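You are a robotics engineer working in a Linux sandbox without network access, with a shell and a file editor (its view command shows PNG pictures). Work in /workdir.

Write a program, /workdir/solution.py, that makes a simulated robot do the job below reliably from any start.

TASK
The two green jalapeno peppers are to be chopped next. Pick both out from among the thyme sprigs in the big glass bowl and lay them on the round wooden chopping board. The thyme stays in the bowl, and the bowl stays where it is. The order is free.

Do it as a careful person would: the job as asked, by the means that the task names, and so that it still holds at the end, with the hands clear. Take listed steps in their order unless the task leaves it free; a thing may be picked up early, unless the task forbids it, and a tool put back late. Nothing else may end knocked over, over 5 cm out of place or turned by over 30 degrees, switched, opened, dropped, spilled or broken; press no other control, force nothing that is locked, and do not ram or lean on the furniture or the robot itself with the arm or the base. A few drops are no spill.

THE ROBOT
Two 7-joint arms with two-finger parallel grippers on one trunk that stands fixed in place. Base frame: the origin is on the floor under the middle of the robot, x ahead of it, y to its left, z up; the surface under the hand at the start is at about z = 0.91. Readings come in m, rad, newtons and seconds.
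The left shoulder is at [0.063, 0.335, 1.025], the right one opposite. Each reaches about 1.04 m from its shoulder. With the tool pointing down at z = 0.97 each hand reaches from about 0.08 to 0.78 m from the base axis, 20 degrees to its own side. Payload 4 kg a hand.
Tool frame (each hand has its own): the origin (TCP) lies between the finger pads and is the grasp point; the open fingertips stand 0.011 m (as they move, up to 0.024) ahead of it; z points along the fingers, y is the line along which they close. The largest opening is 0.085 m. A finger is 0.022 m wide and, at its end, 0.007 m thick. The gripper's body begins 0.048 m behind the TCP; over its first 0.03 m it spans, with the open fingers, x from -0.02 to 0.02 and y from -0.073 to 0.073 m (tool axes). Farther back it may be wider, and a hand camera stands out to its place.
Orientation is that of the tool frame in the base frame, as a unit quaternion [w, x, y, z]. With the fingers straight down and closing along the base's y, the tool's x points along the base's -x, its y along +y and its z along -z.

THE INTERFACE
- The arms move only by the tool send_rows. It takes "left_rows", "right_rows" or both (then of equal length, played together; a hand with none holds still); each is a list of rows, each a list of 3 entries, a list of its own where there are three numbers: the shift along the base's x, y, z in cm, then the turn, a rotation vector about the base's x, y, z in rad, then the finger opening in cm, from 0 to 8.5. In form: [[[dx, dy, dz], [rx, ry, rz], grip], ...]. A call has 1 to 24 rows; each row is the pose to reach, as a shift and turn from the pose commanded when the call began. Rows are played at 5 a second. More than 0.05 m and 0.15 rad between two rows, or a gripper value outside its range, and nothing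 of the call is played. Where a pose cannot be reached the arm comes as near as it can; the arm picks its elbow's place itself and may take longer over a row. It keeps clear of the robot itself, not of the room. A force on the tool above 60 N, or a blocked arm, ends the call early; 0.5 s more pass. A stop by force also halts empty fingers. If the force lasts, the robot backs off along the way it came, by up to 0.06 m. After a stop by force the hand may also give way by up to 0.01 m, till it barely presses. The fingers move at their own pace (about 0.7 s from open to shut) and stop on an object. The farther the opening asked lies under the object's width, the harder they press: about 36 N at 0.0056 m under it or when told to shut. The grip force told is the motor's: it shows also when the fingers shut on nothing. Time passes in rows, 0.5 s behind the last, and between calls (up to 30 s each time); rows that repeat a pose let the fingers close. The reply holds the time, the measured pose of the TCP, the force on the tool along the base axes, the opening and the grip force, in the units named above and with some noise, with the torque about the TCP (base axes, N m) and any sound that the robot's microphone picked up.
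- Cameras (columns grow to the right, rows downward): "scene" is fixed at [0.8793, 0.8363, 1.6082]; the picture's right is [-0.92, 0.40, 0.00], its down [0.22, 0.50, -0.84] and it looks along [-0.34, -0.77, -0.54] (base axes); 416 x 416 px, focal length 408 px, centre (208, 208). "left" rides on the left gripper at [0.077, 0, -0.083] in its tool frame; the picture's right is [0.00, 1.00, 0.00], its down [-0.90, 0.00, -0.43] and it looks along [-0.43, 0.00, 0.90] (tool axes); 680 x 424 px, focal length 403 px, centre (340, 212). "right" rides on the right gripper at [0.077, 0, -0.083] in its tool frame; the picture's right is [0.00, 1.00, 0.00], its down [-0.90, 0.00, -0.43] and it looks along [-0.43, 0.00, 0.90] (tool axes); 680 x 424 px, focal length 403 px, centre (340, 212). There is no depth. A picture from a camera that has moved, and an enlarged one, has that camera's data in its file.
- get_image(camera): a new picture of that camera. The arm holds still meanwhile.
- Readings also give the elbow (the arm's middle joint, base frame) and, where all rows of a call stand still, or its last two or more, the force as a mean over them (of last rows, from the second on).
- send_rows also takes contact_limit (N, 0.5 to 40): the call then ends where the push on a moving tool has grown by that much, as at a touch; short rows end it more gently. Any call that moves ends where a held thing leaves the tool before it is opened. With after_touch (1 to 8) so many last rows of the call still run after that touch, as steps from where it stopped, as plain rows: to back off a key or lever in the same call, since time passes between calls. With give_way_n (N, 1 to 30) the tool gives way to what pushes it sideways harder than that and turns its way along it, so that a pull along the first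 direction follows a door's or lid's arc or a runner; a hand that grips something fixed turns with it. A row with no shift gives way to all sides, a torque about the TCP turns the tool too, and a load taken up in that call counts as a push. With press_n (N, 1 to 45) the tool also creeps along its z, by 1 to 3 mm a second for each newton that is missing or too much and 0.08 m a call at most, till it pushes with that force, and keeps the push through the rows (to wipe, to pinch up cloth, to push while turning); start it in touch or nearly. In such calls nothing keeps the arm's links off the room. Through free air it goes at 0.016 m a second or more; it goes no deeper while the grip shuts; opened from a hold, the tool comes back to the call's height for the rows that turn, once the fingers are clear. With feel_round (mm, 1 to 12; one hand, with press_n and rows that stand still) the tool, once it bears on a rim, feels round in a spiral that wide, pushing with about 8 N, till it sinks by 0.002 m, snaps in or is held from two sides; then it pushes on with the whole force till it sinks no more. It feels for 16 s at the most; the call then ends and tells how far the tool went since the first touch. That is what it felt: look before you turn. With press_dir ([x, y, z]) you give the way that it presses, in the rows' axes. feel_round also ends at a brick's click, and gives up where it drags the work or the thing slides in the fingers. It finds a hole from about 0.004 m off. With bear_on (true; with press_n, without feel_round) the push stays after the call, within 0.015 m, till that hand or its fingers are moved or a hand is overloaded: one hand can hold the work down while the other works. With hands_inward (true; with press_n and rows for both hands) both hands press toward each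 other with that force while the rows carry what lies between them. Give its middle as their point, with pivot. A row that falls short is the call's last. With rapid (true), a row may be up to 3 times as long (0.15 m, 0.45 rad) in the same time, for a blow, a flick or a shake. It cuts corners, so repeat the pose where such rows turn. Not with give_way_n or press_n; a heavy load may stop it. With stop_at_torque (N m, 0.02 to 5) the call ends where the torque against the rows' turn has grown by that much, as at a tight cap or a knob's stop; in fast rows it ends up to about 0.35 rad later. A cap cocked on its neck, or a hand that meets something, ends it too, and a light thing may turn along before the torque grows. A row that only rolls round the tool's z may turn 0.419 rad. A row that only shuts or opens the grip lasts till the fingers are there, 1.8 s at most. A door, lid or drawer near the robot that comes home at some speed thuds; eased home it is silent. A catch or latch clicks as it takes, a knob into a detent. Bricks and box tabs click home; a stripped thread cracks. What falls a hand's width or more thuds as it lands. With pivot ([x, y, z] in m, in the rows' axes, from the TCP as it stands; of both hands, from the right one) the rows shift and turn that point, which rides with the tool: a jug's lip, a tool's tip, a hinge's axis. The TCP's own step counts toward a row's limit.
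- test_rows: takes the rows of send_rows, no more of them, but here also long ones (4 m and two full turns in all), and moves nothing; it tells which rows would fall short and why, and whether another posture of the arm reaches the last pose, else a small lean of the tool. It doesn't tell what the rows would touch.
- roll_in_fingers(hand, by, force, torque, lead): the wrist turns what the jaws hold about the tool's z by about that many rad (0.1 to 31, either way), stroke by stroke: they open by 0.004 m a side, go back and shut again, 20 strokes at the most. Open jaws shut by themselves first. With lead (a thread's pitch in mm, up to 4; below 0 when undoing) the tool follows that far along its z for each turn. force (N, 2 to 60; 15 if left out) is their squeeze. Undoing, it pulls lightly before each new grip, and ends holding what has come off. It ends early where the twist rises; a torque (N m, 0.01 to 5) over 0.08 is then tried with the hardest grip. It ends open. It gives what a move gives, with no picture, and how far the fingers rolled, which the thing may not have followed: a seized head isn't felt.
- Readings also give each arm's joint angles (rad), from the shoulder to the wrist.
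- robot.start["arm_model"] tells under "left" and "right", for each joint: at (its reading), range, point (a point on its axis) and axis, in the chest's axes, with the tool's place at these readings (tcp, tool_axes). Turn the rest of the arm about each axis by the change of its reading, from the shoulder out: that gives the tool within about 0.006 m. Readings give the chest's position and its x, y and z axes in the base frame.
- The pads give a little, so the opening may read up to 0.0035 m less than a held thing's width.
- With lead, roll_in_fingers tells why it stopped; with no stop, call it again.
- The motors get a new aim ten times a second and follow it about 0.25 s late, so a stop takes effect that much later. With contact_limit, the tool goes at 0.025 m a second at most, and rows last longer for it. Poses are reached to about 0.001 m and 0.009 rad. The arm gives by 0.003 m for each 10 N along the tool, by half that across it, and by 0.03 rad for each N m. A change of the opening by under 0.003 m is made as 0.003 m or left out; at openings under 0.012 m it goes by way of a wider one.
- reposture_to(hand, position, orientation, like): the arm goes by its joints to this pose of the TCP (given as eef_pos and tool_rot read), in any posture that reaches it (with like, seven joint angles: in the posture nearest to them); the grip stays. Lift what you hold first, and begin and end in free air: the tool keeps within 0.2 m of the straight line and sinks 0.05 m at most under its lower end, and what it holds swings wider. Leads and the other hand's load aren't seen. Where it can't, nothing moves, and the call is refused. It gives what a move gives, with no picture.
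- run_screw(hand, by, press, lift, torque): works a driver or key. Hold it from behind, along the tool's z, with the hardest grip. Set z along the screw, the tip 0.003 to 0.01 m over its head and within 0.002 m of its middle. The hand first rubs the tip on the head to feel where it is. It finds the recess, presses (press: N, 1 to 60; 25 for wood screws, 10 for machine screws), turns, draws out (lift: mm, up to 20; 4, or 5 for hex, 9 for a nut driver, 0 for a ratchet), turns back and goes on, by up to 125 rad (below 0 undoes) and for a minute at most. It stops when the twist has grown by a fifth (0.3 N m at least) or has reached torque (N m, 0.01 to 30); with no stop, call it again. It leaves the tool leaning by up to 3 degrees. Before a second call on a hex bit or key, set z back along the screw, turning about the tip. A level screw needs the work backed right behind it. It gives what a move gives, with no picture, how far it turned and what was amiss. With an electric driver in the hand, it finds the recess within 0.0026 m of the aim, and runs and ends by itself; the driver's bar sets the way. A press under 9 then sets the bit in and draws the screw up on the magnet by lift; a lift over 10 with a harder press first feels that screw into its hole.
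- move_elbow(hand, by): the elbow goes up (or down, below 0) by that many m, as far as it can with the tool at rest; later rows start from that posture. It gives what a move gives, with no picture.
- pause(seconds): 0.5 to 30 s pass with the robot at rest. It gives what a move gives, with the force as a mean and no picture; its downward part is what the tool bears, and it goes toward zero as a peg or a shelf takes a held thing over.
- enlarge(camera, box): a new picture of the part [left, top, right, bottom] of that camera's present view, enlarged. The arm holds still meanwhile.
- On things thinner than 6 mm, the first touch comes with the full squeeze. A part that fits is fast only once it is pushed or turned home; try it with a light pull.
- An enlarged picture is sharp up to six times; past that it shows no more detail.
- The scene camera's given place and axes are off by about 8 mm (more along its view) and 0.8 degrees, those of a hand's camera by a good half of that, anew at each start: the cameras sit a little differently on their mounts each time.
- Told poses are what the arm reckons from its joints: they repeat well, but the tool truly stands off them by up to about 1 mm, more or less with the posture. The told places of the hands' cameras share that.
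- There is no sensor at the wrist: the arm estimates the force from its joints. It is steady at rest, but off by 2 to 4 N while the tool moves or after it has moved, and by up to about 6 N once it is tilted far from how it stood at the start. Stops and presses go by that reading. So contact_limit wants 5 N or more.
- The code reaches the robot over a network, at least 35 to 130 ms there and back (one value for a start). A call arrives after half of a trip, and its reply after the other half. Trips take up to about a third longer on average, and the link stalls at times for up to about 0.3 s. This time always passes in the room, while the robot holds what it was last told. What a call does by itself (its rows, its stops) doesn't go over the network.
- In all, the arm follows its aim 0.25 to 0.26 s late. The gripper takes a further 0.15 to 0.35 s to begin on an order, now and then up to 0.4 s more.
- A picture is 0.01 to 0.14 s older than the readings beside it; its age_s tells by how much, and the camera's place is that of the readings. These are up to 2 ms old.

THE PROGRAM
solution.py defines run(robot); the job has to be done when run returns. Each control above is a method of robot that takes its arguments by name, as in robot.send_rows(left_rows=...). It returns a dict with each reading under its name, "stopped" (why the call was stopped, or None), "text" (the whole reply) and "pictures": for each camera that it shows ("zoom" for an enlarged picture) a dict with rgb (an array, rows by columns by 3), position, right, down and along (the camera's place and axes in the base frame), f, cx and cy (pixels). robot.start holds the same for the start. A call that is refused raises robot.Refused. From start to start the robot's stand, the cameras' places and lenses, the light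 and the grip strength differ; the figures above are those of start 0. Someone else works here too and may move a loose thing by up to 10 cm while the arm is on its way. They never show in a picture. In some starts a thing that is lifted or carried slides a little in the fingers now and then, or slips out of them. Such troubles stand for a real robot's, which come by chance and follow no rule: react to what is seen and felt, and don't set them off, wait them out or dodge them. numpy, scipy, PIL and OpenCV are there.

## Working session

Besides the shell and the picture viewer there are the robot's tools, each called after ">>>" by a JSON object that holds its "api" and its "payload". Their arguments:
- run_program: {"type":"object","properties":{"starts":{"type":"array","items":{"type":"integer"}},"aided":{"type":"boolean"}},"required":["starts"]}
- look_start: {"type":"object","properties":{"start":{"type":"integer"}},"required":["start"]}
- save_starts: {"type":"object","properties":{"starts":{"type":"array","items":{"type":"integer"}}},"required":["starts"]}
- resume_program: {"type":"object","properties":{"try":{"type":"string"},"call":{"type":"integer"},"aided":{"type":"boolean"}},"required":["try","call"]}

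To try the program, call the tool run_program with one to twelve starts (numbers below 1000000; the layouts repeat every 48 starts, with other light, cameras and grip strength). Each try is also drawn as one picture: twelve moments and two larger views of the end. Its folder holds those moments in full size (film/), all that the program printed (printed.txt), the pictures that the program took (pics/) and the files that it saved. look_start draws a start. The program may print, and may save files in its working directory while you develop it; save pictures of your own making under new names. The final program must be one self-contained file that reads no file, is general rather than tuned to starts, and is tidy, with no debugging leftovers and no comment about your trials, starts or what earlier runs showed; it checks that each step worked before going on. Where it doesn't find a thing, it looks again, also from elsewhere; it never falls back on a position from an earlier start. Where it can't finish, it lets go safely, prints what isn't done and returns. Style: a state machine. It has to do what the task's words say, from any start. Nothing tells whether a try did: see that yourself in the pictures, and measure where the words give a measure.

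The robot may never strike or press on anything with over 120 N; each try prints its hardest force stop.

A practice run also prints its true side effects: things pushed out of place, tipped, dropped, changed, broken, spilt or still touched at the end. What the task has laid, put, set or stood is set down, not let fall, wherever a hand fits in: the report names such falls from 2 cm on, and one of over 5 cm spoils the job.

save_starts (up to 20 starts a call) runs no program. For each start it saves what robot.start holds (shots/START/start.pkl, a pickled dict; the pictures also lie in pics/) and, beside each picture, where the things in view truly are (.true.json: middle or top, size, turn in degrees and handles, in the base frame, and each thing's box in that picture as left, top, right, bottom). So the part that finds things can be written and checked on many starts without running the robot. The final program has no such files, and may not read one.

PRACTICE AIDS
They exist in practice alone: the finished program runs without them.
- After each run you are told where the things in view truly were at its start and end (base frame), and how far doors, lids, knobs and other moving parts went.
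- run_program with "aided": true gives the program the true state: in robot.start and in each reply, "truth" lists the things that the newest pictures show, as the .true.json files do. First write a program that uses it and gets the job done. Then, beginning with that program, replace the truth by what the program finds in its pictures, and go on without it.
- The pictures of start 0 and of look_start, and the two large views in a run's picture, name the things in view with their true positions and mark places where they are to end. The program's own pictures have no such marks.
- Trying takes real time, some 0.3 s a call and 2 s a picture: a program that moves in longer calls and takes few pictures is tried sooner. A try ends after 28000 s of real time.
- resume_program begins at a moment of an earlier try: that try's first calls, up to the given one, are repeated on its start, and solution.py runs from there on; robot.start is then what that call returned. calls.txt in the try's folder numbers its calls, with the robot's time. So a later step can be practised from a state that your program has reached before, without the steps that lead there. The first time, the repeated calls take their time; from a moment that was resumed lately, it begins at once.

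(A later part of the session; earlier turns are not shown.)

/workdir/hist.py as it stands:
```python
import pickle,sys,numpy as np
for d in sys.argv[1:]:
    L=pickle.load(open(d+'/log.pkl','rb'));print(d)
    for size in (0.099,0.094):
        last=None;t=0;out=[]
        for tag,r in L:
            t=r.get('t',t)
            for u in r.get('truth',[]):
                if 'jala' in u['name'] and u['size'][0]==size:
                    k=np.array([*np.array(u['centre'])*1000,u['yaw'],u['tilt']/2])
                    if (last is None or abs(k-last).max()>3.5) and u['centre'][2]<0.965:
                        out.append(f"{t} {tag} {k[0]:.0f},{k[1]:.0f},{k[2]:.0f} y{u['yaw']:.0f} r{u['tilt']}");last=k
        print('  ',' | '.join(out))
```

>>> {"api": "run_program", "payload": {"starts": [17,19,20,22,23,24,25,26,27,28,30,31], "aided": true}}

```text
start 17: the program ran to its end; ended at 103 s after 74 calls; force stops 0; side effects: none; picture: runs/013_start17/film.png
truly, at the start (base frame, m): jalapeno pepper middle [0.757, -0.13, 0.931], turned -78.0 degrees; round chopping board middle [0.636, 0.25, 0.925], turned -155.0 degrees; jalapeno pepper middle [0.701, -0.129, 0.93], turned -19.0 degrees; peeled onion middle [0.522, 0.163, 0.966], turned -89.0 degrees; green onion trimming middle [0.46, 0.056, 0.912], turned -55.0 degrees; garlic chip middle [0.606, 0.166, 0.942], turned -72.0 degrees; onion peel middle [0.555, -0.418, 0.958], turned -18.0 degrees; onion peel middle [0.54, -0.411, 0.93], turned -90.0 degrees; dishwasher start button middle [0.392, 0.02, 0.771], slid to -0.0 (shut 0.0, open 0.002); dishwasher program dial middle [0.383, 0.3, 0.777], turned to 0.0 degrees (shut 0.0, open 240.0)
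truly, at the end (base frame, m): jalapeno pepper middle [0.696, 0.118, 0.952], turned -127.0 degrees; round chopping board middle [0.636, 0.25, 0.925], turned -155.0 degrees; jalapeno pepper middle [0.701, 0.19, 0.952], turned 61.0 degrees; peeled onion middle [0.522, 0.163, 0.966], turned -89.0 degrees; garlic chip middle [0.606, 0.166, 0.942], turned -72.0 degrees; silicone spatula middle [0.475, 0.55, 0.916], turned 70.0 degrees; green onion trimming middle [0.46, 0.056, 0.912], turned -55.0 degrees; glass mixing bowl middle [0.739, -0.098, 0.96], turned -90.0 degrees; thyme sprig middle [0.754, -0.05, 0.932], turned 4.0 degrees; salt shaker middle [0.6, 0.635, 0.954], turned -90.0 degrees; thyme sprig middle [0.769, -0.065, 0.942], turned 1.0 degrees; dishwasher power button middle [0.392, 0.36, 0.771], slid to -0.0 (shut 0.0, open 0.002); dishwasher program dial middle [0.383, 0.3, 0.777], turned to 0.0 degrees (shut 0.0, open 240.0); thyme sprig middle [0.768, -0.07, 0.93], turned 1.0 degrees; thyme sprig middle [0.776, -0.082, 0.943], turned -4.0 degrees; thyme sprig middle [0.773, -0.102, 0.943], turned -15.0 degrees
truly, parts that move: dishwasher start button slides from 0 (shut) to 2 (open) mm: -0 at the start, -0 to -0 on the way, -0 at the end; dishwasher program dial turns from 0 (shut) to 240 (open) degrees: 0 at the start, 0 to 0 on the way, 0 at the end; dishwasher power button slides from 0 (shut) to 2 (open) mm: -0 at the start, -0 to -0 on the way, -0 at the end
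   ! grip ['stopped:stopped in row 2 (right hand): the held thing left the tool; the commanded pose is now the']
Both peppers lie on the chopping board.
choose(BOWL c0.4 r7) grip(17N) carry lay(3mm) choose(BOWL c0.4 r10) grip(12N) carry lay(-1mm) verify t=103

start 19: the program ran to its end; ended at 100 s after 73 calls; force stops 0; side effects: none; picture: runs/013_start19/film.png
truly, at the start (base frame, m): jalapeno pepper middle [0.757, -0.18, 0.931], turned -78.0 degrees; round chopping board middle [0.636, 0.2, 0.925], turned -155.0 degrees; jalapeno pepper middle [0.701, -0.179, 0.93], turned -19.0 degrees; peeled onion middle [0.522, 0.113, 0.966], turned -89.0 degrees; green onion trimming middle [0.46, 0.006, 0.912], turned -55.0 degrees; onion peel middle [0.555, -0.468, 0.958], turned -18.0 degrees; onion peel middle [0.541, -0.461, 0.93], turned -90.0 degrees; garlic chip middle [0.606, 0.116, 0.942], turned -72.0 degrees; scrap tub middle [0.575, -0.465, 0.952], turned -90.0 degrees; onion peel middle [0.57, -0.459, 0.934], turned -17.0 degrees; green onion trimming middle [0.563, -0.446, 0.916], turned -10.0 degrees; onion peel middle [0.562, -0.473, 0.938], turned -49.0 degrees; onion peel middle [0.572, -0.491, 0.965], turned 89.0 degrees; onion peel middle [0.593, -0.487, 0.949], turned 20.0 degrees; onion peel middle [0.604, -0.471, 0.933], turned -86.0 degrees; onion peel middle [0.569, -0.498, 0.93], turned 6.0 degrees
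truly, at the end (base frame, m): jalapeno pepper middle [0.585, 0.067, 0.952], turned -82.0 degrees; round chopping board middle [0.636, 0.2, 0.925], turned -155.0 degrees; jalapeno pepper middle [0.69, 0.126, 0.952], turned 60.0 degrees; peeled onion middle [0.522, 0.113, 0.966], turned -89.0 degrees; garlic chip middle [0.606, 0.116, 0.942], turned -72.0 degrees; silicone spatula middle [0.475, 0.5, 0.916], turned 70.0 degrees; green onion trimming middle [0.46, 0.006, 0.912], turned -55.0 degrees; salt shaker middle [0.6, 0.585, 0.954], turned -90.0 degrees; glass mixing bowl middle [0.739, -0.148, 0.96], turned -90.0 degrees; thyme sprig middle [0.754, -0.1, 0.932], turned 4.0 degrees; thyme sprig middle [0.769, -0.115, 0.942], turned 1.0 degrees; thyme sprig middle [0.768, -0.12, 0.93], turned 1.0 degrees; dishwasher power button middle [0.392, 0.31, 0.771], slid to -0.0 (shut 0.0, open 0.002); thyme sprig middle [0.776, -0.131, 0.943], turned -5.0 degrees; thyme sprig middle [0.776, -0.152, 0.943], turned -17.0 degrees; dishwasher program dial middle [0.383, 0.25, 0.777], turned to 0.0 degrees (shut 0.0, open 240.0)
truly, parts that move: dishwasher power button slides from 0 (shut) to 2 (open) mm: -0 at the start, -0 to -0 on the way, -0 at the end; dishwasher program dial turns from 0 (shut) to 240 (open) degrees: 0 at the start, 0 to 0 on the way, 0 at the end; dishwasher start button slides from 0 (shut) to 2 (open) mm: -0 at the start, -0 to -0 on the way, -0 at the end
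Both peppers lie on the chopping board.
choose(BOWL c0.3 r6) grip(9N) carry lay(0mm) choose(BOWL c0.2 r9) grip(9N) carry lay(0mm) verify t=100

start 20: the program ran to its end; ended at 105 s after 73 calls; force stops 0; side effects: none; picture: runs/013_start20/film.png
truly, at the start (base frame, m): jalapeno pepper middle [0.757, -0.23, 0.931], turned -78.0 degrees; round chopping board middle [0.636, 0.15, 0.925], turned -155.0 degrees; jalapeno pepper middle [0.701, -0.229, 0.93], turned -19.0 degrees; peeled onion middle [0.522, 0.063, 0.966], turned -89.0 degrees; green onion trimming middle [0.46, -0.044, 0.912], turned -55.0 degrees; garlic chip middle [0.606, 0.066, 0.942], turned -72.0 degrees; onion peel middle [0.555, -0.518, 0.958], turned -18.0 degrees; onion peel middle [0.541, -0.511, 0.93], turned -90.0 degrees; green onion trimming middle [0.563, -0.496, 0.916], turned -10.0 degrees; onion peel middle [0.57, -0.509, 0.934], turned -17.0 degrees; dishwasher program dial middle [0.383, 0.2, 0.777], turned to 0.0 degrees (shut 0.0, open 240.0); scrap tub middle [0.575, -0.515, 0.952], turned -90.0 degrees; onion peel middle [0.562, -0.523, 0.938], turned -49.0 degrees; glass mixing bowl middle [0.739, -0.198, 0.96], turned -90.0 degrees; onion peel middle [0.572, -0.541, 0.965], turned 89.0 degrees; onion peel middle [0.593, -0.537, 0.949], turned 20.0 degrees
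truly, at the end (base frame, m): jalapeno pepper middle [0.68, 0.01, 0.952], turned -45.0 degrees; round chopping board middle [0.636, 0.15, 0.925], turned -155.0 degrees; jalapeno pepper middle [0.698, 0.084, 0.952], turned 73.0 degrees; peeled onion middle [0.522, 0.063, 0.966], turned -89.0 degrees; garlic chip middle [0.606, 0.066, 0.942], turned -72.0 degrees; silicone spatula middle [0.475, 0.45, 0.916], turned 70.0 degrees; salt shaker middle [0.6, 0.535, 0.954], turned -90.0 degrees; green onion trimming middle [0.46, -0.044, 0.912], turned -55.0 degrees; thyme sprig middle [0.754, -0.15, 0.932], turned 4.0 degrees; glass mixing bowl middle [0.739, -0.198, 0.96], turned -90.0 degrees; thyme sprig middle [0.769, -0.165, 0.942], turned 1.0 degrees; thyme sprig middle [0.768, -0.17, 0.93], turned 1.0 degrees; thyme sprig middle [0.776, -0.181, 0.943], turned -5.0 degrees
truly, parts that move: dishwasher program dial turns from 0 (shut) to 240 (open) degrees: 0 at the start, 0 to 0 on the way, 0 at the end; dishwasher start button slides from 0 (shut) to 2 (open) mm: -0 at the start, -0 to -0 on the way, -0 at the end
Both peppers lie on the chopping board.
choose(BOWL c0.2 r7) grip(10N) carry lay(2mm) choose(BOWL c0.1 r9) grip(10N) carry lay(-1mm) verify t=105

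start 22: the program ran to its end; ended at 100 s after 72 calls; force stops 0; side effects: none; picture: runs/013_start22/film.png
truly, at the start (base frame, m): jalapeno pepper middle [0.757, -0.13, 0.931], turned -78.0 degrees; round chopping board middle [0.636, 0.25, 0.925], turned -155.0 degrees; jalapeno pepper middle [0.701, -0.129, 0.93], turned -19.0 degrees; peeled onion middle [0.522, 0.163, 0.966], turned -89.0 degrees; green onion trimming middle [0.46, 0.056, 0.912], turned -55.0 degrees; onion peel middle [0.555, -0.418, 0.958], turned -18.0 degrees; onion peel middle [0.541, -0.411, 0.93], turned -90.0 degrees; scrap tub middle [0.575, -0.415, 0.952], turned -90.0 degrees; onion peel middle [0.57, -0.409, 0.934], turned -17.0 degrees; onion peel middle [0.572, -0.441, 0.965], turned 89.0 degrees; green onion trimming middle [0.563, -0.396, 0.916], turned -10.0 degrees; onion peel middle [0.562, -0.423, 0.938], turned -49.0 degrees; onion peel middle [0.593, -0.437, 0.949], turned 20.0 degrees; garlic chip middle [0.606, 0.166, 0.942], turned -72.0 degrees; onion peel middle [0.569, -0.448, 0.93], turned 6.0 degrees; glass mixing bowl middle [0.739, -0.098, 0.96], turned -90.0 degrees
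truly, at the end (base frame, m): jalapeno pepper middle [0.734, 0.145, 0.952], turned -90.0 degrees; round chopping board middle [0.636, 0.25, 0.925], turned -155.0 degrees; jalapeno pepper middle [0.666, 0.172, 0.953], turned 69.0 degrees; peeled onion middle [0.522, 0.163, 0.966], turned -89.0 degrees; garlic chip middle [0.606, 0.166, 0.942], turned -72.0 degrees; silicone spatula middle [0.475, 0.55, 0.916], turned 70.0 degrees; green onion trimming middle [0.46, 0.056, 0.912], turned -55.0 degrees; glass mixing bowl middle [0.739, -0.098, 0.96], turned -90.0 degrees; thyme sprig middle [0.754, -0.05, 0.932], turned 4.0 degrees; salt shaker middle [0.6, 0.635, 0.954], turned -90.0 degrees; thyme sprig middle [0.769, -0.065, 0.942], turned 1.0 degrees; dishwasher power button middle [0.392, 0.36, 0.771], slid to -0.0 (shut 0.0, open 0.002); thyme sprig middle [0.768, -0.07, 0.93], turned 1.0 degrees; thyme sprig middle [0.776, -0.081, 0.943], turned -5.0 degrees; dishwasher program dial middle [0.383, 0.3, 0.777], turned to 0.0 degrees (shut 0.0, open 240.0); thyme sprig middle [0.776, -0.103, 0.943], turned -17.0 degrees
truly, parts that move: dishwasher power button slides from 0 (shut) to 2 (open) mm: -0 at the start, -0 to -0 on the way, -0 at the end; dishwasher program dial turns from 0 (shut) to 240 (open) degrees: 0 at the start, 0 to 0 on the way, 0 at the end
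Both peppers lie on the chopping board.
choose(BOWL c0.5 r6) grip(13N) carry lay(-1mm) choose(BOWL c0.4 r10) grip(5N) carry lay(0mm) verify t=99

start 23: the program ran to its end; ended at 111 s after 73 calls; force stops 0; side effects: none; picture: runs/013_start23/film.png
truly, at the start (base frame, m): jalapeno pepper middle [0.707, -0.18, 0.931], turned -78.0 degrees; round chopping board middle [0.586, 0.2, 0.925], turned -155.0 degrees; jalapeno pepper middle [0.651, -0.179, 0.93], turned -19.0 degrees; peeled onion middle [0.472, 0.113, 0.966], turned -89.0 degrees; green onion trimming middle [0.41, 0.006, 0.912], turned -55.0 degrees; garlic chip middle [0.556, 0.116, 0.942], turned -72.0 degrees; dishwasher program dial middle [0.333, 0.25, 0.777], turned to 0.0 degrees (shut 0.0, open 240.0); dishwasher start button middle [0.342, -0.03, 0.771], slid to -0.0 (shut 0.0, open 0.002); onion peel middle [0.505, -0.468, 0.958], turned -18.0 degrees; onion peel middle [0.49, -0.461, 0.93], turned -90.0 degrees; scrap tub middle [0.525, -0.465, 0.952], turned -90.0 degrees; onion peel middle [0.52, -0.459, 0.934], turned -17.0 degrees; green onion trimming middle [0.513, -0.446, 0.916], turned -10.0 degrees; onion peel middle [0.522, -0.491, 0.965], turned 88.0 degrees; onion peel middle [0.512, -0.473, 0.938], turned -49.0 degrees
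truly, at the end (base frame, m): jalapeno pepper middle [0.697, 0.097, 0.953], turned -141.0 degrees; round chopping board middle [0.586, 0.2, 0.925], turned -155.0 degrees; jalapeno pepper middle [0.611, 0.159, 0.953], turned 15.0 degrees; peeled onion middle [0.472, 0.113, 0.966], turned -89.0 degrees; garlic chip middle [0.556, 0.116, 0.942], turned -72.0 degrees; silicone spatula middle [0.425, 0.5, 0.916], turned 70.0 degrees; salt shaker middle [0.55, 0.585, 0.954], turned -90.0 degrees; green onion trimming middle [0.41, 0.006, 0.912], turned -55.0 degrees; thyme sprig middle [0.704, -0.1, 0.932], turned 4.0 degrees; glass mixing bowl middle [0.689, -0.148, 0.96], turned -90.0 degrees; thyme sprig middle [0.719, -0.115, 0.942], turned 1.0 degrees; thyme sprig middle [0.718, -0.12, 0.93], turned 1.0 degrees; thyme sprig middle [0.726, -0.131, 0.943], turned -5.0 degrees; butter pat middle [0.684, 0.526, 0.923]; thyme sprig middle [0.726, -0.153, 0.943], turned -16.0 degrees; corn cob middle [0.87, 0.068, 0.934], turned -113.0 degrees
truly, parts that move: dishwasher program dial turns from 0 (shut) to 240 (open) degrees: 0 at the start, 0 to 0 on the way, 0 at the end; dishwasher start button slides from 0 (shut) to 2 (open) mm: -0 at the start, -0 to -0 on the way, -0 at the end
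Both peppers lie on the chopping board.
choose(BOWL c0.2 r7) grip(11N) carry lay(1mm) choose(BOWL c0.1 r9) grip(9N) carry lay(0mm) verify t=110

start 24: the program ran to its end; ended at 102 s after 73 calls; force stops 0; side effects: none; picture: runs/013_start24/film.png
truly, at the start (base frame, m): jalapeno pepper middle [0.757, -0.18, 0.931], turned -78.0 degrees; round chopping board middle [0.636, 0.2, 0.925], turned -155.0 degrees; jalapeno pepper middle [0.701, -0.179, 0.93], turned -19.0 degrees; peeled onion middle [0.522, 0.113, 0.966], turned -89.0 degrees; green onion trimming middle [0.46, 0.006, 0.912], turned -55.0 degrees; garlic chip middle [0.606, 0.116, 0.942], turned -72.0 degrees; dishwasher start button middle [0.392, -0.03, 0.771], slid to -0.0 (shut 0.0, open 0.002); dishwasher program dial middle [0.383, 0.25, 0.777], turned to 0.0 degrees (shut 0.0, open 240.0); onion peel middle [0.555, -0.468, 0.958], turned -18.0 degrees; onion peel middle [0.54, -0.461, 0.93], turned -90.0 degrees; green onion trimming middle [0.563, -0.446, 0.916], turned -10.0 degrees; onion peel middle [0.57, -0.459, 0.934], turned -17.0 degrees; dishwasher power button middle [0.392, 0.31, 0.771], slid to -0.0 (shut 0.0, open 0.002); scrap tub middle [0.575, -0.465, 0.952], turned -90.0 degrees; onion peel middle [0.562, -0.473, 0.938], turned -49.0 degrees
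truly, at the end (base frame, m): jalapeno pepper middle [0.681, 0.069, 0.952], turned -115.0 degrees; round chopping board middle [0.636, 0.2, 0.925], turned -155.0 degrees; jalapeno pepper middle [0.668, 0.147, 0.953], turned 66.0 degrees; peeled onion middle [0.522, 0.113, 0.966], turned -89.0 degrees; garlic chip middle [0.606, 0.116, 0.942], turned -72.0 degrees; silicone spatula middle [0.475, 0.5, 0.916], turned 70.0 degrees; green onion trimming middle [0.46, 0.006, 0.912], turned -55.0 degrees; salt shaker middle [0.6, 0.585, 0.954], turned -90.0 degrees; glass mixing bowl middle [0.739, -0.148, 0.96], turned -90.0 degrees; thyme sprig middle [0.754, -0.1, 0.932], turned 4.0 degrees; thyme sprig middle [0.769, -0.115, 0.942], turned 1.0 degrees; thyme sprig middle [0.768, -0.12, 0.93], turned 1.0 degrees; dishwasher power button middle [0.392, 0.31, 0.771], slid to -0.0 (shut 0.0, open 0.002); thyme sprig middle [0.776, -0.131, 0.943], turned -4.0 degrees; thyme sprig middle [0.776, -0.153, 0.943], turned -16.0 degrees; dishwasher program dial middle [0.383, 0.25, 0.777], turned to 0.0 degrees (shut 0.0, open 240.0)
truly, parts that move: dishwasher start button slides from 0 (shut) to 2 (open) mm: -0 at the start, -0 to -0 on the way, -0 at the end; dishwasher program dial turns from 0 (shut) to 240 (open) degrees: 0 at the start, 0 to 0 on the way, 0 at the end; dishwasher power button slides from 0 (shut) to 2 (open) mm: -0 at the start, -0 to -0 on the way, -0 at the end
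Both peppers lie on the chopping board.
choose(BOWL c0.3 r7) grip(14N) carry lay(3mm) choose(BOWL c0.2 r9) grip(13N) carry lay(-1mm) verify t=102

start 25: the program ran to its end; ended at 105 s after 74 calls; force stops 0; side effects: none; picture: runs/013_start25/film.png
truly, at the start (base frame, m): jalapeno pepper middle [0.757, -0.23, 0.931], turned -78.0 degrees; round chopping board middle [0.636, 0.15, 0.925], turned -155.0 degrees; jalapeno pepper middle [0.701, -0.229, 0.93], turned -19.0 degrees; peeled onion middle [0.522, 0.063, 0.966], turned -89.0 degrees; green onion trimming middle [0.46, -0.044, 0.912], turned -55.0 degrees; garlic chip middle [0.606, 0.066, 0.942], turned -72.0 degrees; onion peel middle [0.555, -0.518, 0.958], turned -18.0 degrees; onion peel middle [0.541, -0.511, 0.93], turned -90.0 degrees; green onion trimming middle [0.563, -0.496, 0.916], turned -10.0 degrees; onion peel middle [0.57, -0.509, 0.934], turned -17.0 degrees; dishwasher program dial middle [0.383, 0.2, 0.777], turned to 0.0 degrees (shut 0.0, open 240.0); scrap tub middle [0.575, -0.515, 0.952], turned -90.0 degrees; glass mixing bowl middle [0.739, -0.198, 0.96], turned -90.0 degrees; onion peel middle [0.562, -0.523, 0.938], turned -49.0 degrees; onion peel middle [0.572, -0.541, 0.965], turned 89.0 degrees; dishwasher start button middle [0.392, -0.08, 0.771], slid to -0.0 (shut 0.0, open 0.002)
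truly, at the end (base frame, m): jalapeno pepper middle [0.607, 0.005, 0.952], turned -55.0 degrees; round chopping board middle [0.636, 0.15, 0.925], turned -155.0 degrees; jalapeno pepper middle [0.706, 0.057, 0.952], turned 60.0 degrees; peeled onion middle [0.522, 0.063, 0.966], turned -89.0 degrees; garlic chip middle [0.606, 0.066, 0.942], turned -72.0 degrees; silicone spatula middle [0.475, 0.45, 0.916], turned 70.0 degrees; salt shaker middle [0.6, 0.535, 0.954], turned -90.0 degrees; green onion trimming middle [0.46, -0.044, 0.912], turned -55.0 degrees; thyme sprig middle [0.754, -0.15, 0.932], turned 4.0 degrees; glass mixing bowl middle [0.739, -0.198, 0.96], turned -90.0 degrees; thyme sprig middle [0.769, -0.165, 0.942], turned 1.0 degrees; thyme sprig middle [0.768, -0.17, 0.93], turned 1.0 degrees; thyme sprig middle [0.776, -0.181, 0.943], turned -4.0 degrees
truly, parts that move: dishwasher program dial turns from 0 (shut) to 240 (open) degrees: 0 at the start, 0 to 0 on the way, 0 at the end; dishwasher start button slides from 0 (shut) to 2 (open) mm: -0 at the start, -0 to -0 on the way, -0 at the end
   ! grip ['stopped:stopped in row 2 (right hand): the held thing left the tool; the commanded pose is now the']
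Both peppers lie on the chopping board.
choose(BOWL c0.2 r6) grip(10N) carry lay(1mm) choose(BOWL c0.1 r9) grip(9N) carry lay(-2mm) verify t=104

start 26: the program ran to its end; ended at 98 s after 74 calls; force stops 0; side effects: none; picture: runs/013_start26/film.png
truly, at the start (base frame, m): jalapeno pepper middle [0.807, -0.18, 0.931], turned -78.0 degrees; round chopping board middle [0.686, 0.2, 0.925], turned -155.0 degrees; jalapeno pepper middle [0.751, -0.179, 0.93], turned -19.0 degrees; peeled onion middle [0.572, 0.113, 0.966], turned -89.0 degrees; green onion trimming middle [0.51, 0.006, 0.912], turned -55.0 degrees; garlic chip middle [0.656, 0.116, 0.942], turned -72.0 degrees; onion peel middle [0.605, -0.468, 0.958], turned -18.0 degrees; onion peel middle [0.622, -0.491, 0.965], turned 88.0 degrees; dishwasher program dial middle [0.433, 0.25, 0.777], turned to 0.0 degrees (shut 0.0, open 240.0); onion peel middle [0.59, -0.461, 0.93], turned -90.0 degrees; onion peel middle [0.612, -0.473, 0.938], turned -49.0 degrees; dishwasher start button middle [0.442, -0.03, 0.771], slid to -0.0 (shut 0.0, open 0.002); onion peel middle [0.619, -0.498, 0.93], turned 6.0 degrees; scrap tub middle [0.625, -0.465, 0.952], turned -90.0 degrees; onion peel middle [0.62, -0.459, 0.934], turned -17.0 degrees; onion peel middle [0.643, -0.487, 0.949], turned 20.0 degrees
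truly, at the end (base frame, m): jalapeno pepper middle [0.667, 0.064, 0.953], turned -115.0 degrees; round chopping board middle [0.686, 0.2, 0.925], turned -155.0 degrees; jalapeno pepper middle [0.73, 0.115, 0.953], turned 30.0 degrees; peeled onion middle [0.572, 0.113, 0.966], turned -89.0 degrees; garlic chip middle [0.656, 0.116, 0.942], turned -72.0 degrees; silicone spatula middle [0.525, 0.5, 0.916], turned 70.0 degrees; green onion trimming middle [0.51, 0.006, 0.912], turned -55.0 degrees; glass mixing bowl middle [0.789, -0.148, 0.96], turned -90.0 degrees; thyme sprig middle [0.804, -0.1, 0.932], turned 4.0 degrees; salt shaker middle [0.65, 0.585, 0.954], turned -90.0 degrees; thyme sprig middle [0.819, -0.115, 0.942], turned 1.0 degrees; thyme sprig middle [0.818, -0.12, 0.93], turned 1.0 degrees; thyme sprig middle [0.826, -0.131, 0.943], turned -5.0 degrees; dishwasher power button middle [0.442, 0.31, 0.771], slid to -0.0 (shut 0.0, open 0.002)
truly, parts that move: dishwasher program dial turns from 0 (shut) to 240 (open) degrees: 0 at the start, 0 to 0 on the way, 0 at the end; dishwasher start button slides from 0 (shut) to 2 (open) mm: -0 at the start, -0 to -0 on the way, -0 at the end; dishwasher power button slides from 0 (shut) to 2 (open) mm: -0 at the start, -0 to -0 on the way, -0 at the end
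   ! grip ['stopped:stopped in row 2 (right hand): the held thing left the tool; the commanded pose is now the']
Both peppers lie on the chopping board.
choose(BOWL c0.3 r7) grip(14N) carry lay(3mm) choose(BOWL c0.4 r7) grip(12N) carry lay(-2mm) verify t=98

start 27: the program ran to its end; ended at 99 s after 75 calls; force stops 0; side effects: jalapeno pepper was let fall 3 cm into its place; picture: runs/013_start27/film.png
truly, at the start (base frame, m): jalapeno pepper middle [0.757, -0.13, 0.931], turned -78.0 degrees; round chopping board middle [0.636, 0.25, 0.925], turned -155.0 degrees; jalapeno pepper middle [0.701, -0.129, 0.93], turned -19.0 degrees; peeled onion middle [0.522, 0.163, 0.966], turned -89.0 degrees; green onion trimming middle [0.46, 0.056, 0.912], turned -55.0 degrees; garlic chip middle [0.606, 0.166, 0.942], turned -72.0 degrees; onion peel middle [0.555, -0.418, 0.958], turned -18.0 degrees; dishwasher program dial middle [0.383, 0.3, 0.777], turned to 0.0 degrees (shut 0.0, open 240.0); dishwasher start button middle [0.392, 0.02, 0.771], slid to -0.0 (shut 0.0, open 0.002); onion peel middle [0.54, -0.411, 0.93], turned -90.0 degrees; green onion trimming middle [0.563, -0.396, 0.916], turned -10.0 degrees; onion peel middle [0.57, -0.409, 0.934], turned -17.0 degrees; scrap tub middle [0.575, -0.415, 0.952], turned -90.0 degrees; onion peel middle [0.562, -0.423, 0.938], turned -49.0 degrees; onion peel middle [0.572, -0.441, 0.965], turned 88.0 degrees; glass mixing bowl middle [0.739, -0.098, 0.96], turned -90.0 degrees
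truly, at the end (base frame, m): jalapeno pepper middle [0.699, 0.119, 0.952], turned -111.0 degrees; round chopping board middle [0.636, 0.25, 0.925], turned -155.0 degrees; jalapeno pepper middle [0.665, 0.179, 0.952], turned 61.0 degrees; peeled onion middle [0.522, 0.163, 0.966], turned -89.0 degrees; garlic chip middle [0.606, 0.166, 0.942], turned -72.0 degrees; silicone spatula middle [0.475, 0.55, 0.916], turned 70.0 degrees; green onion trimming middle [0.46, 0.056, 0.912], turned -55.0 degrees; glass mixing bowl middle [0.739, -0.098, 0.96], turned -90.0 degrees; thyme sprig middle [0.754, -0.05, 0.932], turned 4.0 degrees; salt shaker middle [0.6, 0.635, 0.954], turned -90.0 degrees; thyme sprig middle [0.769, -0.065, 0.942], turned 1.0 degrees; dishwasher power button middle [0.392, 0.36, 0.771], slid to -0.0 (shut 0.0, open 0.002); dishwasher program dial middle [0.383, 0.3, 0.777], turned to 0.0 degrees (shut 0.0, open 240.0); thyme sprig middle [0.768, -0.07, 0.93], turned 1.0 degrees; thyme sprig middle [0.776, -0.081, 0.943], turned -4.0 degrees; thyme sprig middle [0.774, -0.102, 0.943], turned -15.0 degrees
truly, parts that move: dishwasher program dial turns from 0 (shut) to 240 (open) degrees: 0 at the start, 0 to 0 on the way, 0 at the end; dishwasher start button slides from 0 (shut) to 2 (open) mm: -0 at the start, -0 to -0 on the way, -0 at the end; dishwasher power button slides from 0 (shut) to 2 (open) mm: -0 at the start, -0 to -0 on the way, -0 at the end
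   ! grip ['stopped:stopped in row 2 (right hand): the held thing left the tool; the commanded pose is now the']
   ! grip ['stopped:stopped in row 2 (right hand): the held thing left the tool; the commanded pose is now the']
Both peppers lie on the chopping board.
choose(BOWL c0.4 r7) grip(13N) carry lay(1mm) choose(BOWL c0.4 r9) grip(13N) carry lay(-1mm) verify t=99

start 28: the program ran to its end; ended at 102 s after 73 calls; force stops 0; side effects: none; picture: runs/013_start28/film.png
truly, at the start (base frame, m): jalapeno pepper middle [0.707, -0.18, 0.931], turned -78.0 degrees; round chopping board middle [0.586, 0.2, 0.925], turned -155.0 degrees; jalapeno pepper middle [0.651, -0.179, 0.93], turned -19.0 degrees; peeled onion middle [0.472, 0.113, 0.966], turned -89.0 degrees; green onion trimming middle [0.41, 0.006, 0.912], turned -55.0 degrees; garlic chip middle [0.556, 0.116, 0.942], turned -72.0 degrees; onion peel middle [0.505, -0.468, 0.958], turned -18.0 degrees; onion peel middle [0.491, -0.461, 0.93], turned -90.0 degrees; scrap tub middle [0.525, -0.465, 0.952], turned -90.0 degrees; onion peel middle [0.52, -0.459, 0.934], turned -17.0 degrees; green onion trimming middle [0.513, -0.446, 0.916], turned -10.0 degrees; onion peel middle [0.512, -0.473, 0.938], turned -49.0 degrees; onion peel middle [0.522, -0.491, 0.965], turned 89.0 degrees; glass mixing bowl middle [0.689, -0.148, 0.96], turned -90.0 degrees; onion peel middle [0.543, -0.487, 0.949], turned 20.0 degrees; onion peel middle [0.554, -0.471, 0.933], turned -86.0 degrees
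truly, at the end (base frame, m): jalapeno pepper middle [0.657, 0.079, 0.952], turned -114.0 degrees; round chopping board middle [0.586, 0.2, 0.925], turned -155.0 degrees; jalapeno pepper middle [0.612, 0.15, 0.952], turned 3.0 degrees; peeled onion middle [0.472, 0.113, 0.966], turned -89.0 degrees; garlic chip middle [0.556, 0.116, 0.942], turned -72.0 degrees; silicone spatula middle [0.425, 0.5, 0.916], turned 70.0 degrees; salt shaker middle [0.55, 0.585, 0.954], turned -90.0 degrees; green onion trimming middle [0.41, 0.006, 0.912], turned -55.0 degrees; thyme sprig middle [0.704, -0.1, 0.932], turned 4.0 degrees; glass mixing bowl middle [0.689, -0.148, 0.96], turned -90.0 degrees; thyme sprig middle [0.719, -0.115, 0.942], turned 1.0 degrees; thyme sprig middle [0.718, -0.12, 0.93], turned 1.0 degrees; thyme sprig middle [0.726, -0.131, 0.943], turned -4.0 degrees; butter pat middle [0.684, 0.526, 0.923]; corn cob middle [0.87, 0.068, 0.934], turned -113.0 degrees; thyme sprig middle [0.724, -0.152, 0.943], turned -16.0 degrees
truly, parts that move: dishwasher program dial turns from 0 (shut) to 240 (open) degrees: 0 at the start, 0 to 0 on the way, 0 at the end
Both peppers lie on the chopping board.
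choose(BOWL c0.2 r7) grip(6N) carry lay(2mm) choose(BOWL c0.1 r9) grip(6N) carry lay(-0mm) verify t=102

start 30: the program ran to its end; ended at 138 s after 96 calls; force stops 0; side effects: jalapeno was dropped, not set down; jalapeno pepper was let fall 6 cm into its place; picture: runs/013_start30/film.png
truly, at the start (base frame, m): jalapeno pepper middle [0.757, -0.23, 0.931], turned -78.0 degrees; round chopping board middle [0.636, 0.15, 0.925], turned -155.0 degrees; jalapeno pepper middle [0.701, -0.229, 0.93], turned -19.0 degrees; peeled onion middle [0.522, 0.063, 0.966], turned -89.0 degrees; green onion trimming middle [0.46, -0.044, 0.912], turned -55.0 degrees; garlic chip middle [0.606, 0.066, 0.942], turned -72.0 degrees; onion peel middle [0.555, -0.518, 0.958], turned -18.0 degrees; dishwasher program dial middle [0.383, 0.2, 0.777], turned to 0.0 degrees (shut 0.0, open 240.0); onion peel middle [0.54, -0.511, 0.93], turned -90.0 degrees; glass mixing bowl middle [0.739, -0.198, 0.96], turned -90.0 degrees; green onion trimming middle [0.563, -0.496, 0.916], turned -10.0 degrees; onion peel middle [0.57, -0.509, 0.934], turned -17.0 degrees; scrap tub middle [0.575, -0.515, 0.952], turned -90.0 degrees; onion peel middle [0.562, -0.523, 0.938], turned -49.0 degrees; onion peel middle [0.572, -0.541, 0.965], turned 88.0 degrees; dishwasher start button middle [0.392, -0.08, 0.771], slid to -0.0 (shut 0.0, open 0.002)
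truly, at the end (base frame, m): jalapeno pepper middle [0.727, 0.037, 0.952], turned -103.0 degrees; round chopping board middle [0.636, 0.15, 0.925], turned -155.0 degrees; jalapeno pepper middle [0.644, 0.043, 0.953], turned 119.0 degrees; peeled onion middle [0.522, 0.063, 0.966], turned -89.0 degrees; garlic chip middle [0.606, 0.066, 0.942], turned -72.0 degrees; silicone spatula middle [0.475, 0.45, 0.916], turned 70.0 degrees; salt shaker middle [0.6, 0.535, 0.954], turned -90.0 degrees; green onion trimming middle [0.46, -0.044, 0.912], turned -55.0 degrees; thyme sprig middle [0.754, -0.15, 0.932], turned 4.0 degrees; glass mixing bowl middle [0.739, -0.198, 0.96], turned -90.0 degrees; thyme sprig middle [0.769, -0.165, 0.942], turned 1.0 degrees; thyme sprig middle [0.768, -0.17, 0.93], turned 1.0 degrees; thyme sprig middle [0.776, -0.181, 0.943], turned -4.0 degrees
truly, parts that move: dishwasher program dial turns from 0 (shut) to 240 (open) degrees: 0 at the start, 0 to 0 on the way, 0 at the end; dishwasher start button slides from 0 (shut) to 2 (open) mm: -0 at the start, -0 to -0 on the way, -0 at the end
   ! grip ['stopped:stopped in row 2 (right hand): the held thing left the tool; the commanded pose is now the']
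Both peppers lie on the chopping board.
choose(BOWL c0.3 r6) grip(0N)[the fingers did not shut on one pepper alone] choose(BOWL c0.2 r8) grip(11N) carry lay(0mm) choose(BOWL c0.1 r8) grip(8N) carry lay(1mm) verify t=138

start 31: the program ran to its end; ended at 104 s after 73 calls; force stops 0; side effects: jalapeno pepper was let fall 3 cm into its place; picture: runs/013_start31/film.png
truly, at the start (base frame, m): jalapeno pepper middle [0.807, -0.18, 0.931], turned -78.0 degrees; round chopping board middle [0.686, 0.2, 0.925], turned -155.0 degrees; jalapeno pepper middle [0.751, -0.179, 0.93], turned -19.0 degrees; peeled onion middle [0.572, 0.113, 0.966], turned -89.0 degrees; green onion trimming middle [0.51, 0.006, 0.912], turned -55.0 degrees; garlic chip middle [0.656, 0.116, 0.942], turned -72.0 degrees; onion peel middle [0.605, -0.468, 0.958], turned -18.0 degrees; onion peel middle [0.591, -0.461, 0.93], turned -90.0 degrees; green onion trimming middle [0.613, -0.446, 0.916], turned -10.0 degrees; onion peel middle [0.62, -0.459, 0.934], turned -17.0 degrees; scrap tub middle [0.625, -0.465, 0.952], turned -90.0 degrees; onion peel middle [0.612, -0.473, 0.938], turned -49.0 degrees; onion peel middle [0.622, -0.491, 0.965], turned 89.0 degrees; dishwasher start button middle [0.442, -0.03, 0.771], slid to -0.0 (shut 0.0, open 0.002); onion peel middle [0.643, -0.487, 0.949], turned 20.0 degrees; onion peel middle [0.654, -0.471, 0.933], turned -86.0 degrees
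truly, at the end (base frame, m): jalapeno pepper middle [0.704, 0.082, 0.953], turned -128.0 degrees; round chopping board middle [0.686, 0.2, 0.925], turned -155.0 degrees; jalapeno pepper middle [0.756, 0.111, 0.952], turned 52.0 degrees; peeled onion middle [0.572, 0.113, 0.966], turned -89.0 degrees; garlic chip middle [0.656, 0.116, 0.942], turned -72.0 degrees; silicone spatula middle [0.525, 0.5, 0.916], turned 70.0 degrees; green onion trimming middle [0.51, 0.006, 0.912], turned -55.0 degrees; glass mixing bowl middle [0.789, -0.148, 0.96], turned -90.0 degrees; thyme sprig middle [0.804, -0.1, 0.932], turned 4.0 degrees; salt shaker middle [0.65, 0.585, 0.954], turned -90.0 degrees; thyme sprig middle [0.819, -0.115, 0.942], turned 1.0 degrees; thyme sprig middle [0.818, -0.12, 0.93], turned 1.0 degrees; thyme sprig middle [0.826, -0.131, 0.943], turned -4.0 degrees; dishwasher power button middle [0.442, 0.31, 0.771], slid to -0.0 (shut 0.0, open 0.002)
truly, parts that move: dishwasher start button slides from 0 (shut) to 2 (open) mm: -0 at the start, -0 to -0 on the way, -0 at the end; dishwasher power button slides from 0 (shut) to 2 (open) mm: -0 at the start, -0 to -0 on the way, -0 at the end
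Both peppers lie on the chopping board.
choose(BOWL c0.5 r6) grip(12N) carry lay(-1mm) choose(BOWL c0.4 r9) grip(13N) carry lay(-1mm) verify t=104
```

```bash
cd /workdir && cat dump.py; python hist.py runs/013_start30 runs/013_start27 runs/013_start31; python dump.py runs/013_start30 10 97 survey 2>&1 | cut -c1-200
```

```text
import pickle,sys,numpy as np
d=sys.argv[1];L=pickle.load(open(d+'/log.pkl','rb'))
a,b=(int(sys.argv[2]),int(sys.argv[3])) if len(sys.argv)>2 else (0,len(L))
skip=sys.argv[4].split(',') if len(sys.argv)>4 else ['survey','prepare','locate']
for i,(tag,r) in list(enumerate(L))[a:b]:
    if tag in skip: continue
    pe=[(*[int(round(x*1000)) for x in u['centre']],int(u['yaw']),u['tilt']) for u in sorted(r.get('truth',[]),key=lambda u:-u.get('size',[0])[0]) if 'jala' in u['name']]
    if 'right_eef_pos' in r: print(i,tag,r['t'],np.round(np.array(r['right_eef_pos'])*1000,1).tolist(),'F',np.round(r['right_wrist_force']).astype(int).tolist(),'w',round(r['right_gripper_width']*1000,1),r['right_finger_force'],(r['stopped'] or '')[8:50:1].replace('(right hand): the',''))
    else: print(i,tag,'PIC',*pe)
runs/013_start30
   0.0 start 701,-229,930 y-19 r36 | 78.5 lay 662,84,953 y62 r32 | 80.0 release 661,83,957 y59 r44 | 81.5 release 637,41,954 y117 r155 | 82.9 release 644,43,953 y119 r159
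   0.0 start 757,-230,931 y-78 r23 | 121.4 lay 726,37,956 y-102 r35 | 122.4 release 727,37,952 y-103 r33
runs/013_start27
   0.0 start 701,-129,930 y-19 r36 | 48.0 lay 660,180,954 y62 r33 | 50.9 release 665,179,952 y61 r28
   0.0 start 757,-130,931 y-78 r23 | 85.6 lay 700,118,955 y-112 r27
runs/013_start31
   0.0 start 751,-179,930 y-19 r36 | 48.4 lay 755,109,953 y38 r35 | 90.6 release 756,111,952 y52 r36
   0.0 start 807,-180,931 y-78 r23 | 89.1 lay 676,53,954 y-175 r29 | 90.6 release 704,82,953 y-128 r18
11 approach 22.1 [703.0, -233.8, 1053.6] F [0, 0, 0] w 39.1 0.0 
12 approach PIC (701, -229, 930, -19, 36) (757, -230, 931, -78, 23)
13 grip 23.5 [713.2, -235.2, 997.7] F [-1, 1, 1] w 39.1 0.0 
14 grip 25.9 [714.2, -235.2, 963.5] F [-1, 0, 1] w 39.1 0.0 
15 grip PIC (701, -229, 930, -19, 36) (757, -230, 931, -78, 23)
16 grip 27.8 [714.2, -235.5, 963.7] F [-1, 0, 1] w 36.3 0.1 
17 grip 29.4 [714.2, -235.4, 963.7] F [-1, 0, 1] w 33.2 0.1 
18 grip 30.4 [714.2, -235.4, 963.7] F [-1, 0, 1] w 29.1 0.2 
19 grip 31.9 [714.2, -235.5, 963.7] F [-1, 0, 1] w 26.4 0.0 
20 grip 33.4 [714.2, -235.5, 963.7] F [-1, 0, 1] w 23.2 0.1 
21 grip 35.0 [714.3, -235.4, 963.9] F [-1, 1, 1] w 20.5 0.5 
22 grip 36.0 [714.3, -235.4, 964.0] F [0, 0, 1] w 17.0 0.3 
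23 release 37.4 [714.3, -235.4, 964.0] F [0, 0, 0] w 22.3 0.1 
24 release 38.8 [714.3, -235.4, 964.0] F [0, 0, 0] w 39.1 0.0 
25 release 40.3 [711.6, -236.0, 996.5] F [0, 0, -1] w 39.1 0.1 
26 release 41.8 [711.7, -236.4, 1119.5] F [-2, 0, 1] w 39.1 0.2 
33 approach 51.5 [701.6, -224.0, 1035.0] F [0, 0, 2] w 39.7 0.0 
34 approach PIC (701, -232, 930, -18, 36) (757, -230, 931, -78, 23)
35 grip 52.9 [705.0, -228.4, 974.8] F [2, 0, 1] w 39.7 0.0 
36 grip 55.2 [705.9, -232.0, 943.7] F [0, 0, 1] w 39.7 0.1 
37 grip PIC (701, -232, 930, -18, 36) (757, -230, 931, -78, 23)
38 grip 56.8 [705.9, -232.2, 944.0] F [0, 0, 1] w 35.7 0.1 
39 grip 58.4 [705.9, -232.2, 944.1] F [0, 0, 1] w 32.5 0.1 
40 grip 59.9 [705.9, -232.2, 944.2] F [0, 0, 1] w 29.5 0.0 
41 grip 60.9 [705.9, -232.0, 944.2] F [0, 0, 1] w 26.7 0.6 
42 grip 62.4 [705.9, -232.1, 944.2] F [0, 0, 1] w 25.1 2.5 
43 grip 63.7 [705.9, -232.1, 944.3] F [0, 0, 1] w 24.5 11.7 
44 grip 64.7 [705.9, -232.1, 944.3] F [0, 0, 1] w 24.5 10.7 
45 lift 65.9 [706.4, -231.9, 984.6] F [1, 0, 0] w 24.5 11.6 
46 lift PIC (701, -231, 970, -18, 34) (757, -231, 931, -78, 23)
47 lift 67.7 [706.1, -231.8, 1055.9] F [1, 0, -1] w 24.5 11.6 
48 lift PIC (701, -232, 1042, -18, 34) (757, -231, 931, -78, 23)
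49 carry 72.6 [656.9, 85.4, 1057.6] F [2, 0, -1] w 24.5 11.0 
50 carry PIC (658, 82, 1043, 62, 30) (757, -231, 931, -78, 23)
51 lay 74.5 [661.1, 87.4, 984.8] F [2, 0, -1] w 24.5 11.4 
52 lay PIC (661, 84, 970, 62, 32) (757, -231, 931, -78, 23)
53 lay 78.5 [662.2, 87.9, 967.3] F [0, 1, 3] w 24.5 11.6 in row 16  force on the t
54 release 80.0 [662.3, 87.9, 967.3] F [0, 1, 1] w 25.1 0.5 
55 release 81.5 [662.3, 87.8, 967.3] F [2, 1, 2] w 39.7 0.1 
56 release 82.9 [657.5, 85.5, 999.5] F [0, 0, 0] w 39.7 0.1 
57 release 84.3 [657.1, 85.6, 1119.0] F [-1, 0, 0] w 39.7 0.0 
64 approach 95.8 [750.7, -244.4, 1035.0] F [2, 1, 0] w 39.1 0.0 
65 approach PIC (644, 43, 953, 119, 159) (757, -231, 931, -78, 23)
66 grip 98.0 [755.8, -242.3, 975.4] F [0, 2, 0] w 39.1 0.0 
67 grip 100.2 [759.6, -239.3, 943.6] F [1, 1, 2] w 39.1 0.1 
68 grip PIC (644, 43, 953, 119, 159) (757, -231, 931, -78, 23)
69 grip 101.5 [759.6, -239.1, 943.9] F [1, 0, 1] w 36.0 0.0 
70 grip 103.0 [759.5, -239.1, 944.1] F [1, -2, 2] w 33.2 0.3 
71 grip 104.5 [759.3, -239.3, 944.1] F [0, 0, 1] w 30.1 0.2 
72 grip 105.6 [759.2, -239.3, 944.3] F [0, 0, 1] w 26.4 24.3 
73 grip 106.6 [759.2, -239.3, 944.3] F [0, 0, 1] w 29.5 1.5 in row 2  held thing left
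74 grip 107.6 [759.2, -239.3, 944.5] F [0, 0, 1] w 27.3 8.8 
75 grip 108.6 [759.2, -239.3, 944.4] F [0, 0, 1] w 27.3 8.3 
76 lift 110.0 [759.6, -239.4, 984.2] F [0, 1, 0] w 27.3 8.8 
77 lift PIC (644, 43, 953, 119, 159) (760, -231, 971, -79, 26)
78 lift 111.8 [759.4, -239.2, 1057.1] F [0, 0, 0] w 27.3 8.6 
79 lift PIC (644, 43, 953, 119, 159) (761, -231, 1044, -78, 31)
80 carry 115.2 [714.7, 24.1, 1056.5] F [0, 0, -3] w 26.4 7.0 
81 carry PIC (644, 43, 953, 119, 159) (720, 33, 1046, -100, 40)
82 lay 117.4 [722.6, 28.1, 985.5] F [2, -1, 0] w 26.4 7.8 
83 lay PIC (644, 43, 953, 119, 159) (727, 37, 973, -101, 36)
84 lay 121.4 [721.7, 28.0, 968.2] F [1, 1, 2] w 26.4 7.8 in row 16  force on the t
85 release 122.4 [721.8, 27.9, 968.3] F [1, 2, 1] w 28.8 0.0 
86 release 123.6 [721.7, 27.9, 968.3] F [1, 2, 1] w 39.7 0.1 
87 release 125.2 [715.6, 23.3, 999.3] F [1, 0, 0] w 39.7 0.0 
88 release 127.5 [715.2, 24.6, 1119.1] F [1, 0, 0] w 39.7 0.1 
95 verify 138.0 [598.5, 52.5, 1260.9] F [1, 1, 1] w 85.3 0.0 
96 verify PIC (644, 43, 953, 119, 159) (727, 37, 952, -103, 33)
```

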